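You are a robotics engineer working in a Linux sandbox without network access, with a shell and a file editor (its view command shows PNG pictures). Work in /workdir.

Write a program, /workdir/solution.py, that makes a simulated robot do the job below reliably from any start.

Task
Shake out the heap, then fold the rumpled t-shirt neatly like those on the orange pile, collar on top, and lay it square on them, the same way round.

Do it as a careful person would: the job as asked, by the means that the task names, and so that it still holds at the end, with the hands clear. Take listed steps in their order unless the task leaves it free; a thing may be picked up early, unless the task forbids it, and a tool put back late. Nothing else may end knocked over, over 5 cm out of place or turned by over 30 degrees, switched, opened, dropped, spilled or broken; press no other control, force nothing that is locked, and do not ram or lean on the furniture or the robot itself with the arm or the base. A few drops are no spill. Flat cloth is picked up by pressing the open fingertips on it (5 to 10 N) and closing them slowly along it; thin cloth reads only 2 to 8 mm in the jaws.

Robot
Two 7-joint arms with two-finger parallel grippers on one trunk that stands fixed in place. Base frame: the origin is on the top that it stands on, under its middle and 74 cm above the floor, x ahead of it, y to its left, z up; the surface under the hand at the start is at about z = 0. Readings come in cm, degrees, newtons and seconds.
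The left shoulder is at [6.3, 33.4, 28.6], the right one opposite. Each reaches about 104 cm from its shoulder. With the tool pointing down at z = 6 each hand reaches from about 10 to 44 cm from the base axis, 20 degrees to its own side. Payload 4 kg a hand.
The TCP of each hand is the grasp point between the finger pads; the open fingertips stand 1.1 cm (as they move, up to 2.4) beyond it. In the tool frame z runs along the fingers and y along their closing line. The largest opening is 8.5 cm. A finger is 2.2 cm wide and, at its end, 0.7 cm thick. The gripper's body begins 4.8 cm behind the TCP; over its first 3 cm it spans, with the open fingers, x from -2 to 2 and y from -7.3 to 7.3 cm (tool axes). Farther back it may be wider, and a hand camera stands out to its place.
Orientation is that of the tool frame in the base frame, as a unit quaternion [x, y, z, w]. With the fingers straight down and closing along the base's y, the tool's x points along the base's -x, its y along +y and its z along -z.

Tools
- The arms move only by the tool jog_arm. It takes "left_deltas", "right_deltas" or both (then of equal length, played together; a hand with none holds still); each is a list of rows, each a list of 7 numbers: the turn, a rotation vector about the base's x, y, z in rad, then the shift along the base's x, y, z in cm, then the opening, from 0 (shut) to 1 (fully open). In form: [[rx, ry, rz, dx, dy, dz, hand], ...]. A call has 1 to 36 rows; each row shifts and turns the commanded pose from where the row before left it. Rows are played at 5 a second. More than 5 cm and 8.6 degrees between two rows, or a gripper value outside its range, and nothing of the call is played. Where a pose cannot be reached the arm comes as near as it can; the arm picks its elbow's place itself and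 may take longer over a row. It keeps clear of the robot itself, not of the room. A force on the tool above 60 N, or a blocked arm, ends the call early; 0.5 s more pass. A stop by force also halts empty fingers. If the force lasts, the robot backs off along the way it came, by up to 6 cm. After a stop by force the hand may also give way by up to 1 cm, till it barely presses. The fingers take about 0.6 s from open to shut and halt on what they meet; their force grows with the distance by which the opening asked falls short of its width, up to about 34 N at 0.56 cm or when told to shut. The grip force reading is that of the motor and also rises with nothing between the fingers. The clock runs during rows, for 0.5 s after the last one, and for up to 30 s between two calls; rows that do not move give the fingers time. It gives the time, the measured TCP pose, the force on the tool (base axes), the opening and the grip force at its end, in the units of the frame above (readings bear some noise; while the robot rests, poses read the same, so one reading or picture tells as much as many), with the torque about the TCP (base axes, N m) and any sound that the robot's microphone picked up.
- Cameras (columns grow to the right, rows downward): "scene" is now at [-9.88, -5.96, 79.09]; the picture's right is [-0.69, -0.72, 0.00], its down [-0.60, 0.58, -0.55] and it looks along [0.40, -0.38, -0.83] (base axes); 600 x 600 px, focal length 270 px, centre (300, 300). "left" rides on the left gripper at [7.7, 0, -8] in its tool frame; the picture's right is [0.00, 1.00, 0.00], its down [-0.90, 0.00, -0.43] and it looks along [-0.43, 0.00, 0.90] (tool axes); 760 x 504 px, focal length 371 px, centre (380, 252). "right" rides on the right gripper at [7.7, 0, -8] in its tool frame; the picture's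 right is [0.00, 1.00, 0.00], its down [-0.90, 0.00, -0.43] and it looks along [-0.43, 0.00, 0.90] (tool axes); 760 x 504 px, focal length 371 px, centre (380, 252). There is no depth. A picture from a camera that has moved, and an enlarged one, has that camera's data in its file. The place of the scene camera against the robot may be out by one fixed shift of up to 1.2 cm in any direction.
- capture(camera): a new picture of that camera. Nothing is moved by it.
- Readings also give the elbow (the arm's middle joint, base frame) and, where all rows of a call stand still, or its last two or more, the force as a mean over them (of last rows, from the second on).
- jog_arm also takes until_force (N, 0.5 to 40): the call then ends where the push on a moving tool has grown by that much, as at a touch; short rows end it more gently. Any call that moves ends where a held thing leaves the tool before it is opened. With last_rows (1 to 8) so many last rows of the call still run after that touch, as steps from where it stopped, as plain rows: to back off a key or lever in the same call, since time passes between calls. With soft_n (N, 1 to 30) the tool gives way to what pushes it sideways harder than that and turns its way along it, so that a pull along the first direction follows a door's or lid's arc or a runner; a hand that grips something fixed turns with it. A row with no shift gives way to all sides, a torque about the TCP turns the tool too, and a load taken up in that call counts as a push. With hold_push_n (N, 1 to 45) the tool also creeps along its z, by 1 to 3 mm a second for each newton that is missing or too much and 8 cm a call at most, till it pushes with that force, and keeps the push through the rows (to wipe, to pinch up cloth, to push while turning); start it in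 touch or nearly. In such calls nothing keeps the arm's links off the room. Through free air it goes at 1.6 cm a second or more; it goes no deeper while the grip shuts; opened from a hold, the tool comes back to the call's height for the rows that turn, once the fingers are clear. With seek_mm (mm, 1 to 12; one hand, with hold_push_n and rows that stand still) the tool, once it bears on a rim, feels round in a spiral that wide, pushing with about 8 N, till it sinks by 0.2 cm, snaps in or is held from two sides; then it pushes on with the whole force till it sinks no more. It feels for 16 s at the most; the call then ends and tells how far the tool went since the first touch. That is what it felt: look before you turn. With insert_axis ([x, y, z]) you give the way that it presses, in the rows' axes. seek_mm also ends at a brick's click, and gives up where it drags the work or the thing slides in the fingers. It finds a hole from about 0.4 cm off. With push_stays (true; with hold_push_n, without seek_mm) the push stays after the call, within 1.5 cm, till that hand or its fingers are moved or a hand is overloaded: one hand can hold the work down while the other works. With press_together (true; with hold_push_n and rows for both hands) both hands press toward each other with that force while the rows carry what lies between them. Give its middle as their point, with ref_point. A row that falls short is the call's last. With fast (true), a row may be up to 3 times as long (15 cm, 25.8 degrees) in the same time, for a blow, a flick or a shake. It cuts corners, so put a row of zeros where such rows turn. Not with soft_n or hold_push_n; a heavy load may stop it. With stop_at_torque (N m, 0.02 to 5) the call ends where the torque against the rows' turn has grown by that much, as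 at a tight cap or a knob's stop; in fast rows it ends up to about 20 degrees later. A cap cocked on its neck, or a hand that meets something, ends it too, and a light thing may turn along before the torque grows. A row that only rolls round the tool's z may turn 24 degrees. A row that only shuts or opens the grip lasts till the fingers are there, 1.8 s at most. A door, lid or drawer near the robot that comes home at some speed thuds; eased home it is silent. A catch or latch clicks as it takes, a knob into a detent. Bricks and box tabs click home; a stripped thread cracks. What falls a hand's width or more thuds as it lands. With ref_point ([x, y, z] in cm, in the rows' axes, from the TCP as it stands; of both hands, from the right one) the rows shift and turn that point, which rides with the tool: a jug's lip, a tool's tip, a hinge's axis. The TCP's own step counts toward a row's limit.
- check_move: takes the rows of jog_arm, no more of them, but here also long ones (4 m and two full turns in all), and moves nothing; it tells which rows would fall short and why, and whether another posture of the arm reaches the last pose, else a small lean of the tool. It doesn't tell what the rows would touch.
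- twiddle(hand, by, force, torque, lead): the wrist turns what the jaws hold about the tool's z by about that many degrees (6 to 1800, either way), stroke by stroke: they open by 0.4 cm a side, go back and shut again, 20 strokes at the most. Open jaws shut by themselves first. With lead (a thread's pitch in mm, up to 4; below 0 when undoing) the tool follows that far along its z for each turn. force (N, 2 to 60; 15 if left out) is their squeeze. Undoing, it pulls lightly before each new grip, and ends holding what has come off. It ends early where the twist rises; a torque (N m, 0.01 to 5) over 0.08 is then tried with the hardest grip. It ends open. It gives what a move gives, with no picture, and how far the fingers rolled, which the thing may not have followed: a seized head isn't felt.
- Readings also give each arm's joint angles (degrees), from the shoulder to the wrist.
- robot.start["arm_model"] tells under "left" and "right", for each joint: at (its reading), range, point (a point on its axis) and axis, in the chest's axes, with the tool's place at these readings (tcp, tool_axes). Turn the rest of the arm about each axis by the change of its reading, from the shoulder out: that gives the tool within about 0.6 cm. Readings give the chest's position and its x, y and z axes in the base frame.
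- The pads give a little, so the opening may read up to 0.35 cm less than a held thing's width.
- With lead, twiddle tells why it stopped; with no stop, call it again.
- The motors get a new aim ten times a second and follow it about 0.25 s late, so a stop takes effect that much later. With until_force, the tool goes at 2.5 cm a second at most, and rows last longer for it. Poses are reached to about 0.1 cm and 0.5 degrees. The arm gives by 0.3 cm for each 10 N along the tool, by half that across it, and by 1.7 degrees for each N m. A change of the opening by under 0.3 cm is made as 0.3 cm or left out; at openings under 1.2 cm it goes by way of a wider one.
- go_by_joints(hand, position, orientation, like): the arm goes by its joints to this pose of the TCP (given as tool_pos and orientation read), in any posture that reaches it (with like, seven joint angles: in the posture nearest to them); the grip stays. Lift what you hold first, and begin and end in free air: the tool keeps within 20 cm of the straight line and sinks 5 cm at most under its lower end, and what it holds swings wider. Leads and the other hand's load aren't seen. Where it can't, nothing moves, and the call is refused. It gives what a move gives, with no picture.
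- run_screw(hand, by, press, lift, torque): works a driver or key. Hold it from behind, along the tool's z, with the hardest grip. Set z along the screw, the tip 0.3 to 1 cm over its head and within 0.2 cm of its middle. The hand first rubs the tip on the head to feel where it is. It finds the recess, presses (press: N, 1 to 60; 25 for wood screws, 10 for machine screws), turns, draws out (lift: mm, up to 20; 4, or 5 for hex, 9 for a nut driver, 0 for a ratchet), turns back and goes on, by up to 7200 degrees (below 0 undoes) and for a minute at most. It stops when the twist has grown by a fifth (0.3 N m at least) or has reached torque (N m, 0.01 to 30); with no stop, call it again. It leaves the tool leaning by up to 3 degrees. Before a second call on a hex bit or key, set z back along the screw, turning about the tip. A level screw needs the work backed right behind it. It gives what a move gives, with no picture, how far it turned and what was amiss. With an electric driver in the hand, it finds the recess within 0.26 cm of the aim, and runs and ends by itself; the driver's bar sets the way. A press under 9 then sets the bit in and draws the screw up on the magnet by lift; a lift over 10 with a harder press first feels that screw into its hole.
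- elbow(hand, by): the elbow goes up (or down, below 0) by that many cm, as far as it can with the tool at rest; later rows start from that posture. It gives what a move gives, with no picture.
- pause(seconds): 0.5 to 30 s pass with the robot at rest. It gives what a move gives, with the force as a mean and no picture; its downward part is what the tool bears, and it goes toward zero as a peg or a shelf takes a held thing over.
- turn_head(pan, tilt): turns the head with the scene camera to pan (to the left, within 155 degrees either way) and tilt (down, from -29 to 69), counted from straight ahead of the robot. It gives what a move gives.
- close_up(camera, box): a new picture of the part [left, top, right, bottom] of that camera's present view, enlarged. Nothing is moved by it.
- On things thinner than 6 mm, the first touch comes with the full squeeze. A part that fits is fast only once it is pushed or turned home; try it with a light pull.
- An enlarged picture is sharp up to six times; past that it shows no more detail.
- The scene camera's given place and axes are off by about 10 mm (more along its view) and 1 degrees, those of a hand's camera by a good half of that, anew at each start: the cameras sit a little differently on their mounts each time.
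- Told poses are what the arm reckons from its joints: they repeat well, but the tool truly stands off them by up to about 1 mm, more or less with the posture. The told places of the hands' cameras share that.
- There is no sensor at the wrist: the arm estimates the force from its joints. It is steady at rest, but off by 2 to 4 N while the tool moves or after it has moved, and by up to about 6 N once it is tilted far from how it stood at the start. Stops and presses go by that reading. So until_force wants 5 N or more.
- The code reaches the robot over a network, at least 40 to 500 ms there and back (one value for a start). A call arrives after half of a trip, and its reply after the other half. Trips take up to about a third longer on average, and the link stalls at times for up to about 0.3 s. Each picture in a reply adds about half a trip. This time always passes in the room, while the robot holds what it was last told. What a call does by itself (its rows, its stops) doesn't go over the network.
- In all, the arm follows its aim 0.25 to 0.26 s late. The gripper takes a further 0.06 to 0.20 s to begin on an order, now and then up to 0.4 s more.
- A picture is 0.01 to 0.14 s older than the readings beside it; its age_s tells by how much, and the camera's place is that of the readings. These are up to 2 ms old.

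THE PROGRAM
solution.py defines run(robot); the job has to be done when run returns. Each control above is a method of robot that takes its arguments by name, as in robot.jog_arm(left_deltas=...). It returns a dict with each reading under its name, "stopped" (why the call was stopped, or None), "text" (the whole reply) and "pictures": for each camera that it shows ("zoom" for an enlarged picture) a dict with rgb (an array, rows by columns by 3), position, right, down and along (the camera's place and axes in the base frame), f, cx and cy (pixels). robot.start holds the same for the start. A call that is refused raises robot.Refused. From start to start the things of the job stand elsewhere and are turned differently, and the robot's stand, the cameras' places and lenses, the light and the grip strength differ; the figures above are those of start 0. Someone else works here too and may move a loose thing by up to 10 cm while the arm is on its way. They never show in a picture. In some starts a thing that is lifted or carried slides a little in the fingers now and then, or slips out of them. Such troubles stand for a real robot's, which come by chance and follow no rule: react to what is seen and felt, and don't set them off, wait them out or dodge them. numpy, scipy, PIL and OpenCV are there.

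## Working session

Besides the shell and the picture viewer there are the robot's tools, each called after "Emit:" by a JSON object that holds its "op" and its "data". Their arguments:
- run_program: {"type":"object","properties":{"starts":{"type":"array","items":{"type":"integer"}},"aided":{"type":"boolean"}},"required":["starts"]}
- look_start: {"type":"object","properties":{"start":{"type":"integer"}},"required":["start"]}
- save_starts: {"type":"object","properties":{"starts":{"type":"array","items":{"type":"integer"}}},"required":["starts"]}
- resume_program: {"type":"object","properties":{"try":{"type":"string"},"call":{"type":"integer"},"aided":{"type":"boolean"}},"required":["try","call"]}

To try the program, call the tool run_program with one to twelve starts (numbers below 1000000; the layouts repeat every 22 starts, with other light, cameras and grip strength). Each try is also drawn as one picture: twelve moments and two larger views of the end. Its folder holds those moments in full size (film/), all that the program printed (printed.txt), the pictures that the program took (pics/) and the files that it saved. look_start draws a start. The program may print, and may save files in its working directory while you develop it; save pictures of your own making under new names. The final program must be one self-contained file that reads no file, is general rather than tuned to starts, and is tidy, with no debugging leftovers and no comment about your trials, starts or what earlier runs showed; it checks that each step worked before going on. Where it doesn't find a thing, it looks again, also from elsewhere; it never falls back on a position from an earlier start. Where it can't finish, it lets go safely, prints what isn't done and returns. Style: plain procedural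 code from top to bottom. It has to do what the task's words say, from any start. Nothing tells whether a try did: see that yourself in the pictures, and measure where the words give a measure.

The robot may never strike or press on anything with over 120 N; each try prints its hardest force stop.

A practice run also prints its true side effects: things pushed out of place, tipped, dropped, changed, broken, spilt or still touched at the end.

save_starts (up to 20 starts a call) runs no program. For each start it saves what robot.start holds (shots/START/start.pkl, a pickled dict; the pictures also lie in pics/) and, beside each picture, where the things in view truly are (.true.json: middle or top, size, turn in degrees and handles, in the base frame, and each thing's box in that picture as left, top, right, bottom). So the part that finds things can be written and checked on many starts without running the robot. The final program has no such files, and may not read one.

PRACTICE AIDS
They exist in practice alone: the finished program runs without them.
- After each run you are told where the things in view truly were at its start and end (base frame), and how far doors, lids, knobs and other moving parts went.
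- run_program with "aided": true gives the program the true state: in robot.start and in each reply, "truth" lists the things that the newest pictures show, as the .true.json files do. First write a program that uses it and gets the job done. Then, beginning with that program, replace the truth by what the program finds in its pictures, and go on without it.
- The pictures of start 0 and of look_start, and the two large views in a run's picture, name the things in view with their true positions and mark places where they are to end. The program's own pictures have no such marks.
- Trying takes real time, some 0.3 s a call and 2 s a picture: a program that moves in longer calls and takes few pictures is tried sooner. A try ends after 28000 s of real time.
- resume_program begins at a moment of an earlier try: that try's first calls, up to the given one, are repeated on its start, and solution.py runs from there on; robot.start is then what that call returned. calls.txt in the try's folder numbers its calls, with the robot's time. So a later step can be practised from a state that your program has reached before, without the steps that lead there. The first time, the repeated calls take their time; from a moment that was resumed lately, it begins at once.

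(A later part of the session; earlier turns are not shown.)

```bash
cd /workdir; for f in src/70*.py src/75*.py; do echo "#### $f"; cat $f; done
```

```text
#### src/70_grips.py
# ---------------------------------------------------------------- gripping and carrying cloth

INSET = 3.3  # cm from the cloth's edge to where the fingers meet in a pinch
CARRY = 6  # the number of points from a pinch to where the cloth hangs


def holds(hand):
    return known.pose[hand][6] == 0 and known.reading[hand + "_width"] > 0.1


def approach(paths, poses):
    """Bring the hands over the poses, with their elbows ready for the paths."""
    above = {}
    for hand, pose in poses.items():
        shifts = at(np.vstack([[0, 0], 4 * unit(np.arange(0, 360, 45))]), 8)
        options = changed(np.tile(pose, (len(shifts), 1)), shifts)
        beside = other_shape(hand, {**poses, **above}) if len(poses) == 2 else None
        above[hand] = options[np.argmin(strain(clearance(hand, options, beside)) + 0.3 * length(shifts[:, :2]))]
        if len(poses) == 1:
            make_way(hand, np.vstack([above[hand], paths[hand]]))
    travel(above)
    ready_elbows(paths)


def release(hands, onward=(0, 0)):
    """Open the fingers, brush the held bit of cloth on by that much, and take them up and out of it."""
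    poses = {h: changed(known.pose[h], opening=PINCH_OPENING) for h in hands}
    paths = {h: [pose, pose, changed(pose, at(onward, 0)),
                 changed(pose, at(onward, 0) + 7 * normed(0.3 * UP - tool_turn(pose).apply(UP)[0]))]
             for h, pose in poses.items()}
    if np.any(onward) and path_clearance(paths) < 0:
        return release(hands, np.round(0.5 * np.array(onward) - 0.4 * normed(np.array(onward))))
    if paths:
        play(paths, 3.5)


def pinch(paths, outward, opening=PINCH_OPENING):
    """Press the open fingertips on the cloth at the start of the paths and close them slowly along it.

    The inner finger stays where it is, while the outer one sweeps the cloth in to it. True if all hands hold cloth;
    if not, all let go again.
    """
    poses = {h: opened(paths[h][0], outward, opening)[0] for h in paths}
    approach(paths, poses)
    play({h: [changed(poses[h], z * UP) for z in (3.5, 0.6)] for h in paths})
    parts = np.r_[0, 0, 0, 0, np.linspace(0, 1, 8), 1, 1]
    play({h: [changed(known.pose[h], k * at(paths[h][0, :2] - poses[h][:2], 0), (1 - k) * opening) for k in parts]
          for h in paths}, hold_push_n=8)
    log('PINCH',[known.reading[h+'_width'] for h in paths])
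    if not all(holds(hand) for hand in paths):
        snap('missed',25)
        release(paths)
    return all(holds(hand) for hand in paths)


def follow(paths, step=4.8, **options):
    """Play the paths of hands that hold cloth."""
    done = play({h: changed(path, opening=0) for h, path in paths.items()}, step, **options)
    if not all(holds(hand) for hand in paths):
        raise Failed("the shirt slipped from the fingers")
    if not done and known.reading["stopped"]:
        raise Failed("a hand was held up with the shirt in it")


def settle(hands):
    follow({h: [known.pose[h]] * 4 for h in hands})


def shake(hands, times=1):
    """Shake the hanging shirt with quick strokes down and up."""
    follow({h: [changed(known.pose[h], -drop * UP) for drop in (11, 11, 0, 0) * times] for h in hands}, 14, fast=True)


def stretch(most):
    """Draw the hands apart, step by step, until the cloth between them is taut. Gives the span that it has then."""
    least_pull = 2.0
    while True:
        apart = fingertips("left") - fingertips("right")
        pull = np.subtract(known.reading["right_force"], known.reading["left_force"]) @ normed(apart) / 2
        log('  stretch',round(length(apart),1),round(pull,1))
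        if pull > least_pull + 2.5:
            return length(apart) - 3
        least_pull = np.clip(pull, 0, least_pull)
        wider = {h: [changed(known.pose[h], 1.3 * sign * normed(apart))] * 2 for h, sign in SIGNS.items()}
        wider = {h: path[:1] for h, path in wider.items() if path_clearance({h: path}) > 0}
        if length(apart) > most - 1.3 or not wider:
            return length(apart)
        follow(wider)
        if length(fingertips("left") - fingertips("right")) < length(apart) + 0.5:
            return length(apart)


def plan_carry(starts, ends, outward=None, slack=15, turn=None):
    """(cost, paths) to lift cloth at the starts, carry it to the first of the ends, and go on through the others."""
    here, there = np.array(list(starts.values())), np.array([ends[h][0] for h in starts])
    if turn is None:
        before, after = (wrap(angle(p["left"] - p["right"]) - 90) for p in (starts, {h: ends[h][0] for h in ends}))
        turn = after - before
    spin = Rotation.from_rotvec(np.radians(turn) * UP)
    parts, rises = np.array([0, 0, 0, 0.3, 0.65, 1]), np.array([0, 0.15, 0.55, 0.9, 1, 1])
    offsets = here - here.mean(0), spin.inv().apply(there - there.mean(0))
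    points = np.array([here.mean(0) + k * (there - here).mean(0)
                       + Rotation.from_rotvec(np.radians(k[0] * turn) * UP).apply((1 - k) * offsets[0] + k * offsets[1])
                       for k in np.c_[parts, parts, rises]])
    points = {h: np.vstack([points[:, i], ends[h][1:]]) for i, h in enumerate(starts)}
    return plan_strokes(points, outward, slack, np.r_[parts, np.ones(len(next(iter(ends.values()))) - 1)] * turn)


def carry(paths, step=4.8):
    """Lift the cloth along the first part of the paths. Gives the rest of them."""
    follow({h: path[1:CARRY] for h, path in paths.items()}, step)
    rest = {h: path[CARRY - 1:] for h, path in paths.items()}
    ready_elbows(rest)
    return rest


#### src/75_shirt.py
# ---------------------------------------------------------------- the shirt's shape
# In the shirt's own frame the hem lies along x and the collar toward y.

HALF_OUTLINE = np.array([[17.7, 0], [17.6, 29.6], [21, 27.6], [27, 36.3], [17.3, 43.8], [6, 47.2], [0, 45.8]])
OUTLINE = np.vstack([HALF_OUTLINE, HALF_OUTLINE[-2::-1] * [-1, 1]])
SIDE_CORNERS = HALF_OUTLINE[[0, 3]]  # the hem's corner and the sleeve's tip
SIDE_GRIPS = SIDE_CORNERS + [[-INSET, 2], [-INSET, 0]]
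HALF_WIDTH, FOLDED_LENGTH = 10.5, 24.0


def area(mask):
    return mask.sum() * PIXEL ** 2


def signed_distance(mask):
    """How far (cm) each pixel lies outside the mask; below 0 inside."""
    return PIXEL * (distance_transform_edt(~mask) - distance_transform_edt(mask))


SHAPE = signed_distance(cv2.fillPoly(np.zeros((320, 320), np.uint8),
                                     [np.round((OUTLINE + [40, 16]) / PIXEL).astype(np.int32)], 1) > 0)


def off_shirt(points):
    """How far points of the shirt's frame lie outside its outline."""
    return map_coordinates(SHAPE, np.moveaxis((points + [40, 16]) / PIXEL, -1, 0)[::-1], order=1, mode="nearest")


def read(view, image, xy):
    """The values of an image of the plan view's size at the points."""
    return map_coordinates(image.astype(float), np.moveaxis((xy - view.xy[0, 0]) / PIXEL, -1, 0)[::-1], order=1, mode="nearest")


def shirt_view(view):
    """The plan view with the pile taken out of it, and with the shirt's patch and the seen part of its rim."""
    eye = view.pic["position"]
    on_top = eye[:2] + (view.xy - eye[:2]) * (eye[2] - known.pile_top) / (eye[2] - view.z)
    view.seen &= np.minimum(pile_distance(view.xy), pile_distance(on_top)) > 1.2
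    cloth = view.cloth & view.seen & (np.minimum(*wall_distances(view.xy)) > -8)
    found = blobs(cv2.morphologyEx(cloth.astype(np.uint8), cv2.MORPH_CLOSE, disc(0.8)), 60)
    if not found:
        raise Failed("the shirt was not seen")
    view.shirt = found[0]
    view.bare = view.seen & ~view.shirt
    view.rim = view.xy[view.shirt & (signed_distance(view.bare) < 1.5 * PIXEL)]
    return view


def beyond_fold(points, fold):
    """How far points lie beyond a fold, which is [heading, distance from the shirt's middle]."""
    return (points - [0, 25]) @ unit(fold[0]) - fold[1]


def folded_over(points, fold):
    return points - 2 * np.maximum(beyond_fold(points, fold), 0)[..., None] * unit(fold[0])


def off_layers(points, fold):
    """How far points lie outside each of the two layers of the folded shirt."""
    beyond = beyond_fold(points, fold)
    return np.maximum([off_shirt(points), off_shirt(points - 2 * beyond[..., None] * unit(fold[0]))], beyond)


def radii(points, middle):
    """How far the points reach from the middle in each of 72 directions."""
    out = np.zeros(72)
    np.maximum.at(out, np.round(angle(points - middle) / 5).astype(int) % 72, length(points - middle))
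    return out


def fit_sheet(view):
    """(misfit in cm, frame, fold) of the once folded shirt that matches the patch best."""
    grid, edge = square((0, 25), 80, 1.0).reshape(-1, 2), between(np.vstack([OUTLINE, OUTLINE[:1]]), 6)
    middle = view.xy[view.shirt].mean(0)
    turned = np.array([np.roll(radii(view.xy[view.shirt], middle), -k) for k in range(72)])
    guesses = []
    for fold in [(heading, distance) for heading in range(0, 360, 10) for distance in range(0, 22, 3)]:
        body = grid[off_layers(grid, fold).min(0) < 0]
        errors = abs(turned - radii(body, body.mean(0))).mean(1)
        frame = np.array([*middle, 5.0 * errors.argmin()])
        guesses.append((errors.min(), *placed(-body.mean(0, keepdims=True), frame)[0], frame[2], *fold))
    to_bare, to_cloth, rim = signed_distance(view.bare), signed_distance(view.shirt), view.rim[::4]

    def misfit(x):
        model = placed(folded_over(edge, x[3:]), x[:3])
        uncovered = np.clip(read(view, to_cloth, model), 0, np.maximum(2 - 4 * read(view, to_bare, model), 0))
        return np.r_[off_layers(within(rim, x[:3]), x[3:]).min(0) / len(rim) ** 0.5, uncovered / len(edge) ** 0.5]

    best = min((least_squares(misfit, guess[1:], loss="soft_l1", f_scale=0.1, x_scale=[1, 1, 2, 3, 1], max_nfev=20)
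                for guess in sorted(guesses)[:14]), key=lambda fit: length(fit.fun))
    return length(best.fun), best.x[:3], best.x[3:]


def free_sides(view):
    """(grips, outward heading) for each side of the spread shirt whose hem corner and sleeve lie free."""
    misfit, frame, fold = fit_sheet(view)
    log('sheet',round(misfit,2),fold,'area',area(view.shirt))
    dbg(view,'sheet',view.shirt,lines=[placed(folded_over(between(np.vstack([OUTLINE,OUTLINE[:1]]),10),fold),frame)])
    for side in (1, -1) if misfit < 1.5 else ():
        beyond = beyond_fold(SIDE_CORNERS * [side, 1], fold)
        layer = int(beyond.sum() > 0)
        corners, grips = (folded_over(points * [side, 1], fold) for points in (SIDE_CORNERS, SIDE_GRIPS))
        free = (abs(beyond) < 5) | ((off_layers(grips, fold)[1 - layer] > 1.5) & ((beyond > 0) == layer))
        corners = placed(corners, frame)
        along = normed(corners[1] - corners[0])
        outward = unit(angle(along) + 90 * side * (2 * layer - 1))
        near = [view.rim[length(view.rim - corner) < 5] for corner in corners]
        if free.all() and min(map(len, near)) > 20:
            hem, sleeve = (rim[np.argmax(rim @ way)] for rim, way in zip(near, (0.6 * outward - along, outward + 0.3 * along)))
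            edge = near[0][abs((near[0] - hem) @ along - 2) < 1]
            if len(edge):
                hem = edge[np.argmax(edge @ outward)]
                yield np.array([hem, sleeve]) - INSET * outward, angle(outward)


def front_heading(hem, sleeve):
    """The way that the print faces on the shirt as it hangs from its hem's corner and its sleeve."""
    along = normed(SIDE_GRIPS[1] - SIDE_GRIPS[0])
    chest = within(square((0, 33), 28), np.array([*SIDE_GRIPS[0], angle(along)]))
    points = hem + chest[..., :1] * normed(sleeve - hem) - chest[..., 1:] * UP
    view = view_of(take_picture("scene", points[::110, ::110].reshape(-1, 3)), points)
    closed = solid(cv2.morphologyEx(view.cloth.astype(np.uint8), cv2.MORPH_CLOSE, disc(0.8)) > 0)
    log('front: cloth',area(closed),'seen',area(view.seen),'print',area(printed(view,closed))); keep('front',view.rgb)
    if area(closed) < 250:
        raise Failed("the shirt does not hang open")
    heading = angle(sleeve - hem) + 90
    faces_camera = unit(heading) @ (known.scene["position"] - hem)[:2] > 0
    return heading if faces_camera == (area(printed(view, closed)) > 4) else heading + 180


def side_frame(view, frame, side):
    """The frame that has the shirt's straight edge on that side as its y axis; the given one lies near its middle."""
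    frame = np.array([*placed([[side * HALF_WIDTH, 0]], frame)[0], frame[2]])
    for band in (6, 3):
        rim = within(view.rim, frame)
        rim = rim[(abs(rim[:, 0]) < band) & (abs(rim[:, 1] - 22.5) < 19)][::3]
        if len(rim) < 20 or np.ptp(rim[:, 1]) < 22:
            raise Failed("the folded edge was not seen")
        slope, offset = theilslopes(rim[:, 0], rim[:, 1], method="joint")[:2]
        frame = np.array([*placed([[offset, 0]], frame)[0], frame[2] - np.degrees(np.arctan(slope))])
    return frame


def measure_strip(view):
    """The measures of the shirt as it lies face up with both sides folded under; None if it does not lie so."""
    box, size, fill = box_of(view, view.shirt)
    white = view.xy[printed(view, view.shirt)]
    if not (40 < size[0] < 54 and 16 < size[1] < 31 and fill > 0.7 and len(white) * PIXEL ** 2 > 10):
        return None
    heading = box[2] - 90 * np.sign(within(white.mean(0), box)[0])
    frame = np.array([*placed([[0, -35]], [*white.mean(0), heading])[0], heading])
    edges = {side: side_frame(view, frame, side) for side in (1, -1)}
    ends = np.array([placed([[0, 5], [0, 40]], edge) for edge in edges.values()])
    frame = np.array([*ends[:, 0].mean(0), angle(ends[:, 1].mean(0) - ends[:, 0].mean(0)) - 90])
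    frame[:2] = placed([[0, np.percentile(within(view.xy[view.shirt], frame)[:, 1], 99) - 46.2]], frame)[0]
    strip = SimpleNamespace(frame=frame, edges=edges, hem=np.percentile(within(view.xy[view.shirt], frame)[:, 1], 1) - 0.4,
                            widths=length(ends[0] - ends[1]), middle=within(white.mean(0), frame)[0],
                            stray={side: (side * within(view.rim, edge)[:, 0]).max() for side, edge in edges.items()})
    return strip
```

```bash
cd /workdir; for f in src/80*.py dev/old_85_folding.py dev/e4.py; do echo "#### $f"; cat $f; done
```

```text
#### src/80_opening.py
# ---------------------------------------------------------------- opening the heap out

def take_heap(heap):
    """Take the top of the heap in the hand that reaches it best, deeper each time that the fingers shut on nothing."""
    hand = min(HANDS, key=lambda h: reach_cost(h, at([heap, heap], [5, 40])).sum() + 0.02 * length(heap - known.shoulder[h][:2]))
    path = plan_strokes({hand: at([heap] * 3, [0, 20, 40])}, 0, 90)[1][hand]
    pose = changed(path[0], opening=4.5)
    approach({hand: changed(path, 5 * UP)}, {hand: changed(pose, 9 * UP)})
    for z in (6.5, 3):
        play({hand: [changed(pose, z * UP), changed(pose, z * UP, 0)]})
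        if holds(hand):
            return hand
    pinch({hand: path}, pose[3] + 90)
    return hand


def trail(hand, high, low, tail):
    """Lift the shirt high and shake it, then draw it down and along so that its lowest tip lies on the table."""
    run, now, other = high - low, fingertips(hand), OTHER[hand]
    own = np.array([[0, 0, high], [run / 2, 0, (high + low) / 2], [run, 0, low]])

    def reach(frames):
        points = {hand: placed(own, frames), other: placed([[run - tail, 0, 0]] * 3, frames)}
        return (pair_cost(*(points[h][:, 2:] for h in HANDS)) + reach_cost(hand, points[hand]).max(1)
                + 0.02 * length(frames[:, :2] - now[:2]))

    frame = best_frames([[-3, -5], [run + 4, -8], [run + 4, 8], [-3, 5]], reach)[0][1]
    own = placed(own, frame)
    log('trail frame',frame)
    points = np.vstack([between([now, at(now + 0.3 * (own[0] - now), max(now[2], 0.6 * high)), own[0]], 2), own[1:]])
    path = plan_strokes({hand: np.vstack([now, points])}, slack=120)[1][hand]
    make_way(hand, path)
    follow({hand: path[1:2]})
    ready_elbows({hand: path[2:]})
    follow({hand: path[2:5]})
    shake([hand])
    follow({hand: path[5:]})
    return placed([[run - tail, 0]], frame)[0]


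def take_corner(hand, view, blob, corner):
    """Pinch a corner of the patch of cloth."""
    points = view.xy[blob]
    outward = normed(corner - points[length(points - corner) < 5].mean(0))
    pinch(plan_strokes({hand: at([corner - INSET * outward] * 3, [0, 15, 30])}, angle(outward), 30)[1], angle(outward))


def take_tip(hand, expected):
    """Pinch the tip of the tail that trails from the other hand."""
    holder = fingertips(OTHER[hand])[:2]
    view = look_down(expected, 70, 0.5, [hand], 38)
    blob = shirt_view(view)
    points = view.xy[blob]
    tip = points[np.argmax(points @ normed(expected - holder))]
    dbg(view,'tip',blob,[tip,holder]); log('tip',tip)
    take_corner(hand, view, blob, tip)


def stretch():
    """Draw the hands apart until the cloth between them is taut, then ease it. Gives how far apart they are."""
    out = normed(fingertips("left") - fingertips("right"))
    for _ in range(3):
        wider = {h: changed(known.pose[h], 4.5 * sign * out) for h, sign in SIGNS.items()}
        wider = {h: [pose] for h, pose in wider.items() if path_clearance({h: [pose] * 2}) > 0}
        if not wider or not follow(wider, until_force=6):
            break
    log('stretch',length(fingertips("left") - fingertips("right")))
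    return length(fingertips("left") - fingertips("right")) - 1.5


def lay_down_points(rest, toward, drop, floor=0.0):
    """Where a hand hangs cloth of that drop, where the cloth touches, and the way down to near its resting place."""
    return np.array([at(rest + way * toward, floor + z) for way, z in
                     ((drop + 2.5, drop + 4), (drop + 2, drop - 1), (drop / 2 + 2, drop / 2 + 2.5), (1.5, 6))])


def plan_hanging(starts, ends, outward=None, slack=15, gather=6.0):
    """Plan to lift the cloth at the starts and bring it to the first of the ends, gathered a little, and on."""
    tops = np.array([ends[h][0] for h in HANDS])
    tops += np.outer([-0.5, 0.5], gather * normed(tops[0] - tops[1]))
    turn = wrap(angle(tops[0] - tops[1]) - angle(starts["left"] - starts["right"]))
    if abs(wrap(angle(starts["left"] - starts["right"]) - 90) + turn) > 180:
        turn -= 360 * np.sign(turn)
    middle, half = (starts["left"] + starts["right"]) / 2, (starts["left"] - starts["right"]) / 2
    parts, rises = np.array([0, 0, 0.1, 0.4, 0.7, 1]), np.array([0, 0.15, 0.5, 0.8, 0.95, 1])
    middles = middle + np.c_[parts, parts, rises] * (tops.mean(0) - middle)
    widths = np.minimum(np.interp(parts, [0, 1], [length(half[:2]), length(tops[0] - tops[1]) / 2]), length(tops[0] - tops[1]) / 2)
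    halves = at(widths[:, None] * unit(angle(half) + parts * turn), (1 - rises) * half[2])
    halves[0] = half
    points = {h: np.vstack([middles + sign * halves, ends[h]]) for h, sign in SIGNS.items()}
    return plan_strokes(points, outward, slack, np.r_[parts, np.ones(len(ends["left"]))] * turn)


def hang(paths):
    """Lift the shirt along the first part of the paths and stretch it. Gives the span and the rest, fitted to it."""
    follow({h: path[1:6] for h, path in paths.items()})
    ready_elbows({h: path[6:] for h, path in paths.items()})
    tips = {h: 2 * paths[h][6, :3] - hand_point(paths[h][6])[0] for h in HANDS}
    span, planned = stretch(), tips["left"] - tips["right"]
    return span, {h: changed(paths[h][6:], sign * (span - length(planned)) / 2 * normed(planned)) for h, sign in SIGNS.items()}


def shake_and_lay(paths):
    follow({h: [changed(paths[h][0], -drop * UP) for drop in (0, 0, 11, 11, 0, 0, 11, 11, 0, 0)] for h in HANDS}, 14, fast=True)
    snap('hang')
    follow({h: path[1:] for h, path in paths.items()}, 4.0)
    release(HANDS)


def spread_places(span, drop):
    """Frames and hands' points for laying down whatever hangs between the hands, the best first."""
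    options = []
    for side in (1, -1):
        rests = {h: np.array([sign * span / 2, 0]) for h, sign in SIGNS.items()}
        points = {h: np.vstack([lay_down_points(rests[h], np.array([0, side]), drop), at(rests[h], 1)]) for h in HANDS}
        lying = np.array([[-span / 2, 0], [span / 2, 0], [18, side * drop], [-18, side * drop]])

        def reach(frames):
            far = placed([[x, side * (drop - 3), 0] for x in (-15, 0, 15)], frames)
            return (pair_cost(*(placed(points[h], frames) for h in HANDS))
                    + 0.3 * np.minimum(*(reach_cost(h, far) for h in HANDS)).sum(1))

        options += [(cost, frame, side, {h: placed(points[h], frame) for h in HANDS})
                    for cost, frame in best_frames(lying, reach, 2)]
    return sorted(options, key=lambda option: option[0])


def spread(places):
    """Shake the shirt out between the hands and lay it down. Gives the two held points and the side it lies to."""
    starts = {h: fingertips(h) for h in HANDS}
    for place in places:
        cost, paths = plan_hanging(starts, place[3], slack=90, gather=10)
        log('spread',place[:3],cost)
        if cost < 60:
            break
    span, paths = hang(paths)
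    shake_and_lay(paths)
    return placed([[span / 2, 0], [-span / 2, 0]], place[1]), unit(place[1][2] + 90 * place[2])


#### dev/old_85_folding.py
# ---------------------------------------------------------------- folding
# The shirt is folded face down. Its second side to be folded lies toward side * x.

def arc(start, crease, heights=(0.55, 0.75, 0.55), land=1.2):
    """Points over which a held point goes to its mirror image beyond the nearest point of the crease."""
    start, crease = np.asarray(start, float), np.asarray(crease, float)
    rise = length(start - crease) * np.array(heights) + 2
    return at(crease + np.outer([0.65, 0, -0.65, -1], start - crease), np.r_[rise, land])


def first_fold_points(side):
    """For the hem's corner and the sleeve: the points that lay the shirt down and fold that side over."""
    grips = SIDE_GRIPS * [-side, 1]
    toward = unit(angle(grips[1] - grips[0]) - 90 * side)
    drop = (OUTLINE @ toward).max() - grips[0] @ toward
    points = []
    for grip, heights in zip(grips, ((9, 6), (23, 16))):
        crease = np.array([-side * SIDE_FOLD, grip[1]])
        points.append(np.vstack([lay_down_points(grip, toward, drop)[:2], at([crease] * 2, heights), arc(grip, crease)[1:]]))
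    points = np.array(points)
    return np.insert(points, 2, points[:, 1:3].mean(1), 1)


def second_fold_points(side, crease=SIDE_FOLD):
    return np.array([np.vstack([at(grip, 0), arc(grip, [side * crease, grip[1]], land=1.6)])
                     for grip in SIDE_GRIPS * [side, 1]])


def half_fold_points(xs=(0.0,)):
    return np.array([np.vstack([[x, INSET, 0], arc([x, INSET], [x, HALF_FOLD], land=2.2)]) for x in xs])


def plan_single(points, outward, slack=15, turns=(0.0,)):
    """(cost, paths, outward) for pinching at the first of the points with the hand that does it better."""
    options = []
    for hand in HANDS:
        cost, paths = min((plan_strokes({hand: points}, outward, slack, turn) for turn in turns), key=lambda plan: plan[0])
        options.append((cost + resting_pose(OTHER[hand], paths[hand])[0], paths, outward))
    return min(options, key=lambda option: option[0])


def plan_pair(points, frame, outward, slack=15):
    """(cost, paths, outward) for pinching at the start of two lists of points, with the hands the better way round."""
    points = [placed(p, frame) for p in points]
    orders = sorted([points, points[::-1]], key=lambda pair: pair_cost(*pair))
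    way = frame[2] + outward
    plans = [plan_strokes(dict(zip(HANDS, pair)), way, slack) for pair in orders
             if pair_cost(*pair) < pair_cost(*orders[0]) + 12]
    return (*min(plans, key=lambda plan: plan[0]), way)


def folding_place(side, hem_hand):
    """(cost, frame) of the best place to fold the shirt when that hand lays its hem down."""
    first, second, half = first_fold_points(side), second_fold_points(side), half_fold_points()[0]
    first = first if hem_hand == "left" else first[::-1]
    lying = np.array([[17.7, 0], [17.7, 28], [21, 27.6], [27, 36.3], [17.3, 43.8], [6, 47.2], [-10.5, 46], [-10.5, 0]]) * [side, 1]

    def reach(frames):
        a, b = (placed(p[::2], frames) for p in second)
        return (pair_cost(*(placed(p[[0, 2, 4, -1]], frames) for p in first)) + np.minimum(pair_cost(a, b), pair_cost(b, a))
                + np.minimum(*(reach_cost(h, placed(half[::2], frames)).max(1) for h in HANDS)))

    options = []
    for rough, frame in best_frames(lying, reach, 4, 1.5):
        costs = [plan_strokes({h: placed(p[::-1], frame) for h, p in zip(HANDS, first)}, frame[2])[0],
                 plan_pair(second, frame, 90 - 90 * side)[0], plan_single(placed(half, frame), frame[2] - 90)[0]]
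        log('   place',side,hem_hand,round(rough,1),frame,np.array(costs))
        options.append((rough + sum(costs), frame))
    return min(options, key=lambda option: option[0])


#### dev/e4.py
_pinch=pinch
def pinch(paths,outward,opening=PINCH_OPENING):
    try: _pinch(paths,outward,opening); log('PINCH ok',[known.reading[h+'_width'] for h in paths]); return
    except Failed as e:
        if 'slipped' not in str(e): raise
    bad=[h for h in paths if not holds(h)]; log('PINCH MISSED',bad); snap('missed',20)
    poses={h:opened(paths[h][0],outward,opening)[0] for h in bad}
    for h in bad: poses[h][:2]=paths[h][0,:2]+0.6*(poses[h][:2]-paths[h][0,:2])
    play({h:[changed(known.pose[h],2*UP,opening),changed(poses[h],2*UP),changed(poses[h],0.5*UP)] for h in bad})
    play({h:[changed(known.pose[h],opening=opening*w) for w in(1,1,1,1,.8,.6,.4,.2,0)] for h in bad},hold_push_n=8); check_holds(paths)
OWN=np.array([[16.9,0.8],[26.2,36.0]])
def pair_frame(h,s,sign):
    """frame of the flat part in which own corners h,s lie at sign*x"""
    o=OWN*[sign,1]; th=angle(s-h)-angle(o[1]-o[0]); f=np.array([0,0,th]); f[:2]=(h+s)/2-placed([o.mean(0)],f)[0]; return f
def z_points(side,variant):
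    if variant==1: return first_fold_points(side)
    grips=SIDE_GRIPS*[-side,1]; toward=unit(angle(grips[1]-grips[0])-90*side)
    return np.array([np.vstack([[at(g+w*toward,z) for w,z in((34,53),(34,34),(18,18),(1,3.5))],arc(g,[-side*SIDE_FOLD,g[1]])[1:]]) for g in grips])
DRAPE=np.array([[-7.45,2.5],[-7.45,42.5]])
def z_place(side,hh,variant):
    if variant==1: return folding_place(side,hh)
    first=z_points(side,variant); first=first if hh=='left' else first[::-1]
    pins=at(DRAPE*[side,1],0)[:,None]; pins=pins if hh=='left' else pins[::-1]
    lying=np.array([[14,0],[14,46],[-11,46],[-24,38],[-16,0]])*[side,1]
    reach=lambda fr: pair_cost(*(placed(p[[0,2,3,-1]],fr) for p in first))+pair_cost(*(placed(p,fr) for p in pins))
    o=[(c+plan_strokes({h:placed(p[::-1],f) for h,p in zip(HANDS,first)},f[2])[0],f) for c,f in best_frames(lying,reach,3,3.0)]
    return min(o,key=lambda x:x[0])
def do_z(part,sign,side,variant,go=True):
    grips=placed(at(SIDE_GRIPS*[sign,1],0),part); out=part[2]+(0 if sign>0 else 180); opts=[]
    for hh in HANDS:
        c,frame=z_place(side,hh,variant); order=(hh,OTHER[hh])
        c2,paths=plan_hanging(dict(zip(order,grips)),{h:placed(p,frame) for h,p in zip(order,z_points(side,variant))},out,15,4)
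        log('  z option',side,hh,round(c),round(c2),frame); opts.append((c+c2,frame,paths,out))
    return min(opts,key=lambda o:o[0])
def run_z(o):
    pinch(o[2],o[3]); span,paths=hang(o[2]); shake_and_lay(paths); return o[1]
def look(frame,name,y=23,z=0.5,size=76,lines=()):
    v=watch(placed([[0,y]],frame)[0],size,z); b=shirt_view(v); dbg(v,name,b,lines=[placed(l,frame) for l in lines]); save_state(); return v,b
def boxed(v,b,frame,y0):
    """frame refitted to the patch's box, with the box's low y edge at y0; and its size"""
    f,s,fill=box_of(v,b); f[2]=frame[2]+wrap((f[2]-frame[2])*4)/4; p=within(v.xy[b],f); lo,hi=np.percentile(p,0.3,axis=0),np.percentile(p,99.7,axis=0)
    f[:2]=placed([[(lo[0]+hi[0])/2,lo[1]-y0]],f)[0]; log('boxed',f,hi-lo,round(fill,2)); return f,hi-lo
def stroke(plan,name):
    log(name,round(plan[0]),list(plan[1])); pinch(plan[1],plan[2]); follow({h:p[1:3] for h,p in plan[1].items()},3.0); snap(name,28)
    follow({h:p[3:] for h,p in plan[1].items()},3.0); release(list(plan[1]))
def pile_points(xs,drop):
    e=-known.pile_size[0]/2+1.2; t=known.pile_top
    return [placed(np.array([[e+w,x,t+z] for w,z in((drop+1.5,drop+3),(drop+1,drop),(0.55*drop+1,0.6*drop),(3,5),(0,1.8))]),known.pile) for x in xs]
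def transfer_one(start,outward,collar,drop,opening):
    """collar: heading toward which the collar side faces once it hangs"""
    end=pile_points([0],drop)[0]; t=wrap(known.pile[2]-collar); top=end[0,2]
    pts=np.vstack([at(start,0),at(start,8),at(start,top),(at(start,top)+end[0])/2,end]); part=np.r_[0,0,0,0.5,np.ones(len(end))]; way=outward
    c,paths,_=plan_single(pts,way,0,[part*tt for tt in(t,t-360*np.sign(t))]); log('transfer',round(c),list(paths),t)
    pinch(paths,way,opening); follow({h:p[1:3] for h,p in paths.items()},3.5); snap('lifted',22); follow({h:p[3:5] for h,p in paths.items()},3.5); snap('over',22)
    follow({h:p[5:] for h,p in paths.items()},2.5); snap('down',22); release(list(paths))
def transfer_two(frame,y,drop):
    st=placed([[-9,y,0],[9,y,0]],frame); end=pile_points([9,-9],drop); way=frame[2]-90
    c,paths=min((plan_hanging(dict(zip(o,st)),dict(zip(o,end)),way,0,0) for o in(HANDS,HANDS[::-1])),key=lambda p:p[0]); log('transfer2',round(c))
    if c>90: return transfer_one(placed([[0,y]],frame)[0],frame[2]-90,frame[2]+90,23,3.5)
    pinch(paths,way); follow({h:p[1:7] for h,p in paths.items()},3.5); snap('over',22); follow({h:p[7:] for h,p in paths.items()},2.5); snap('down',22); release(HANDS)
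def drape(frame,side):
    st=placed(at(DRAPE*[side,1],0),frame); way=frame[2]+(180 if side>0 else 0)
    pts=[np.array([[side*x,y,z] for x,z in((5.5,41),(5,35),(-11.5,21),(-10,18.5),(-1,11.5),(9.7,1.8))]) for y in DRAPE[:,1]]
    order=HANDS if pair_cost(st[:1],st[1:])<pair_cost(st[1:],st[:1]) else HANDS[::-1]; P=dict(zip(order,pts))
    mid=np.array([[[x,23,0]] for x in(-9,9)])
    def reach(fr):
        a,b=(placed(p,fr) for p in mid); return pair_cost(*(placed(P[h][[0,2,5]],fr) for h in HANDS))+np.minimum(pair_cost(a,b),pair_cost(b,a))
    opts=[(*plan_hanging(dict(zip(order,st)),{h:placed(P[h],f) for h in HANDS},way,15,0),c,f) for c,f in best_frames([[-12,0],[12,0],[12,47],[-12,47]],reach,3,5)]
    c,paths,c0,f=min(opts,key=lambda o:o[0]+o[2]); log('drape',round(c),round(c0),f)
    pinch(paths,way); follow({h:p[1:7] for h,p in paths.items()},4.0); follow({h:[known.pose[h]]*3 for h in HANDS}); snap('drapehang')
    follow({h:p[7:9] for h,p in paths.items()},2.5); snap('drapemid'); follow({h:p[9:] for h,p in paths.items()},2.5); release(HANDS)
    return f
STRIP=[[-10.75,0],[10.75,0],[10.75,47],[-10.75,47]]
def fold_rest(frame,side,variant):
    v,b=look(frame,'z',lines=[OUTLINE,STRIP])
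    if variant==1:
        i,j=(0,3) if side>0 else (1,2); f=pair_frame(own(i)[:2],own(j)[:2],side); log('true frame',f,'planned',frame,'off',within(f[:2],frame)); frame=f
        stroke(plan_pair(second_fold_points(side),frame,0 if side>0 else 180),'second')
        v,b=look(frame,'strip',z=0.8,size=64,lines=[STRIP]); frame,s=boxed(v,b,frame,0)
        two=plan_pair(half_fold_points((-7.6,7.6)),frame,-90); log('two-hand half',two[0])
        stroke(two if two[0]<40 and start_no()%2 else plan_single(placed(half_fold_points()[0],frame),frame[2]-90),'half')
        v,b=look(frame,'package',y=35,z=1.5,size=50,lines=[STRIP]); frame,s=boxed(v,b,frame,0)
        transfer_one(placed([[0,INSET]],frame)[0],frame[2]-90,frame[2]-90,s[1]-2,4.5)
    else:
        frame=drape(frame,side)
        v,b=look(frame,'strip',z=0.8,size=64,lines=[STRIP]); frame,s=boxed(v,b,frame,0); y=s[1]-24.6
        if variant==2: transfer_two(frame,y+1.7,23)
        else: transfer_one(placed([[0,y+1.7]],frame)[0],frame[2]-90,frame[2]+90,23,3.5)
    v=watch(known.pile[:2],50,known.pile_top+1.5); dbg(v,'end'); v=look_down(known.pile[:2],44,known.pile_top+1.5); dbg(v,'endclose',lines=[placed(np.array([[1,1],[1,-1],[-1,-1],[-1,1]])*known.pile_size/2,known.pile)])
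VARIANT={5:1,20:1,1:1,13:1,17:1,7:2,8:2,2:2,0:2,4:3,6:3,3:3}
@guarded
def run(robot):
    begin(Logged(robot)); variant=VARIANT[start_no()]
    shots=survey(); log('room',known.room,'mount',known.mount)
    map_reach()
    heap,close=find_pile_and_heap([p for _,p in shots]); log('pile',known.pile,known.pile_size,known.pile_top,'heap',heap); dbg(close,'pile')
    known.pile_size=np.array([24.4,21.5]); places=spread_places(53,35)
    dbg(watch(known.pile[:2],50,known.pile_top),'pilescene')
    hand=take_heap(heap)
    tip=trail(hand,42,8,28)
    take_tip(OTHER[hand],tip); release([hand]); hand=OTHER[hand]
    for attempt in range(3):
        try:
            tip=trail(hand,60,26,31)
            take_tip(OTHER[hand],tip)
            ends,toward=spread(places)
        except Failed as e:
            log('FAILED',e); release(HANDS); ends=np.array([[30,10],[30,-10.]]); toward=np.zeros(2)
        v=watch(ends.mean(0)+16*toward,84,0.5); b=shirt_view(v); DEV.shirt['ends']=(ends,toward); dbg(v,'spread',b,ends); save_state()
        rim=v.xy[b&~(cv2.erode(b.astype(np.uint8),disc(0.25))>0)]; C=np.array([own(i)[:2] for i in range(4)])
        free=[length(rim-c).min()<2.5 and np.sort(length(C-c))[1]>5 for c in C]; opts=[]
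        for i,j,side in((0,3,-1),(1,2,1)):
            log('pair',i,j,free[i],free[j],length(C[i]-C[j]))
            if free[i] and free[j] and length(C[i]-C[j])>33:
                sign=-int(np.sign((v.xy[b].mean(0)-C[i])@unit(angle(C[j]-C[i])-90)))
                opts.append((do_z(pair_frame(C[i],C[j],sign),sign,side,variant),side))
        if opts and min(o[0][0] for o in opts)<260:
            o,side=min(opts,key=lambda o:o[0][0]); frame=run_z(o); return fold_rest(frame,side,variant)
        k,hand=min(((k,h) for k in range(4) for h in HANDS),key=lambda kh:reach_cost(kh[1],at(C[kh[0]],0)[None])[0]+20*(not free[kh[0]])+3*(kh[0]<2))
        take_corner(hand,v,b,rim[length(rim-C[k]).argmin()])
```

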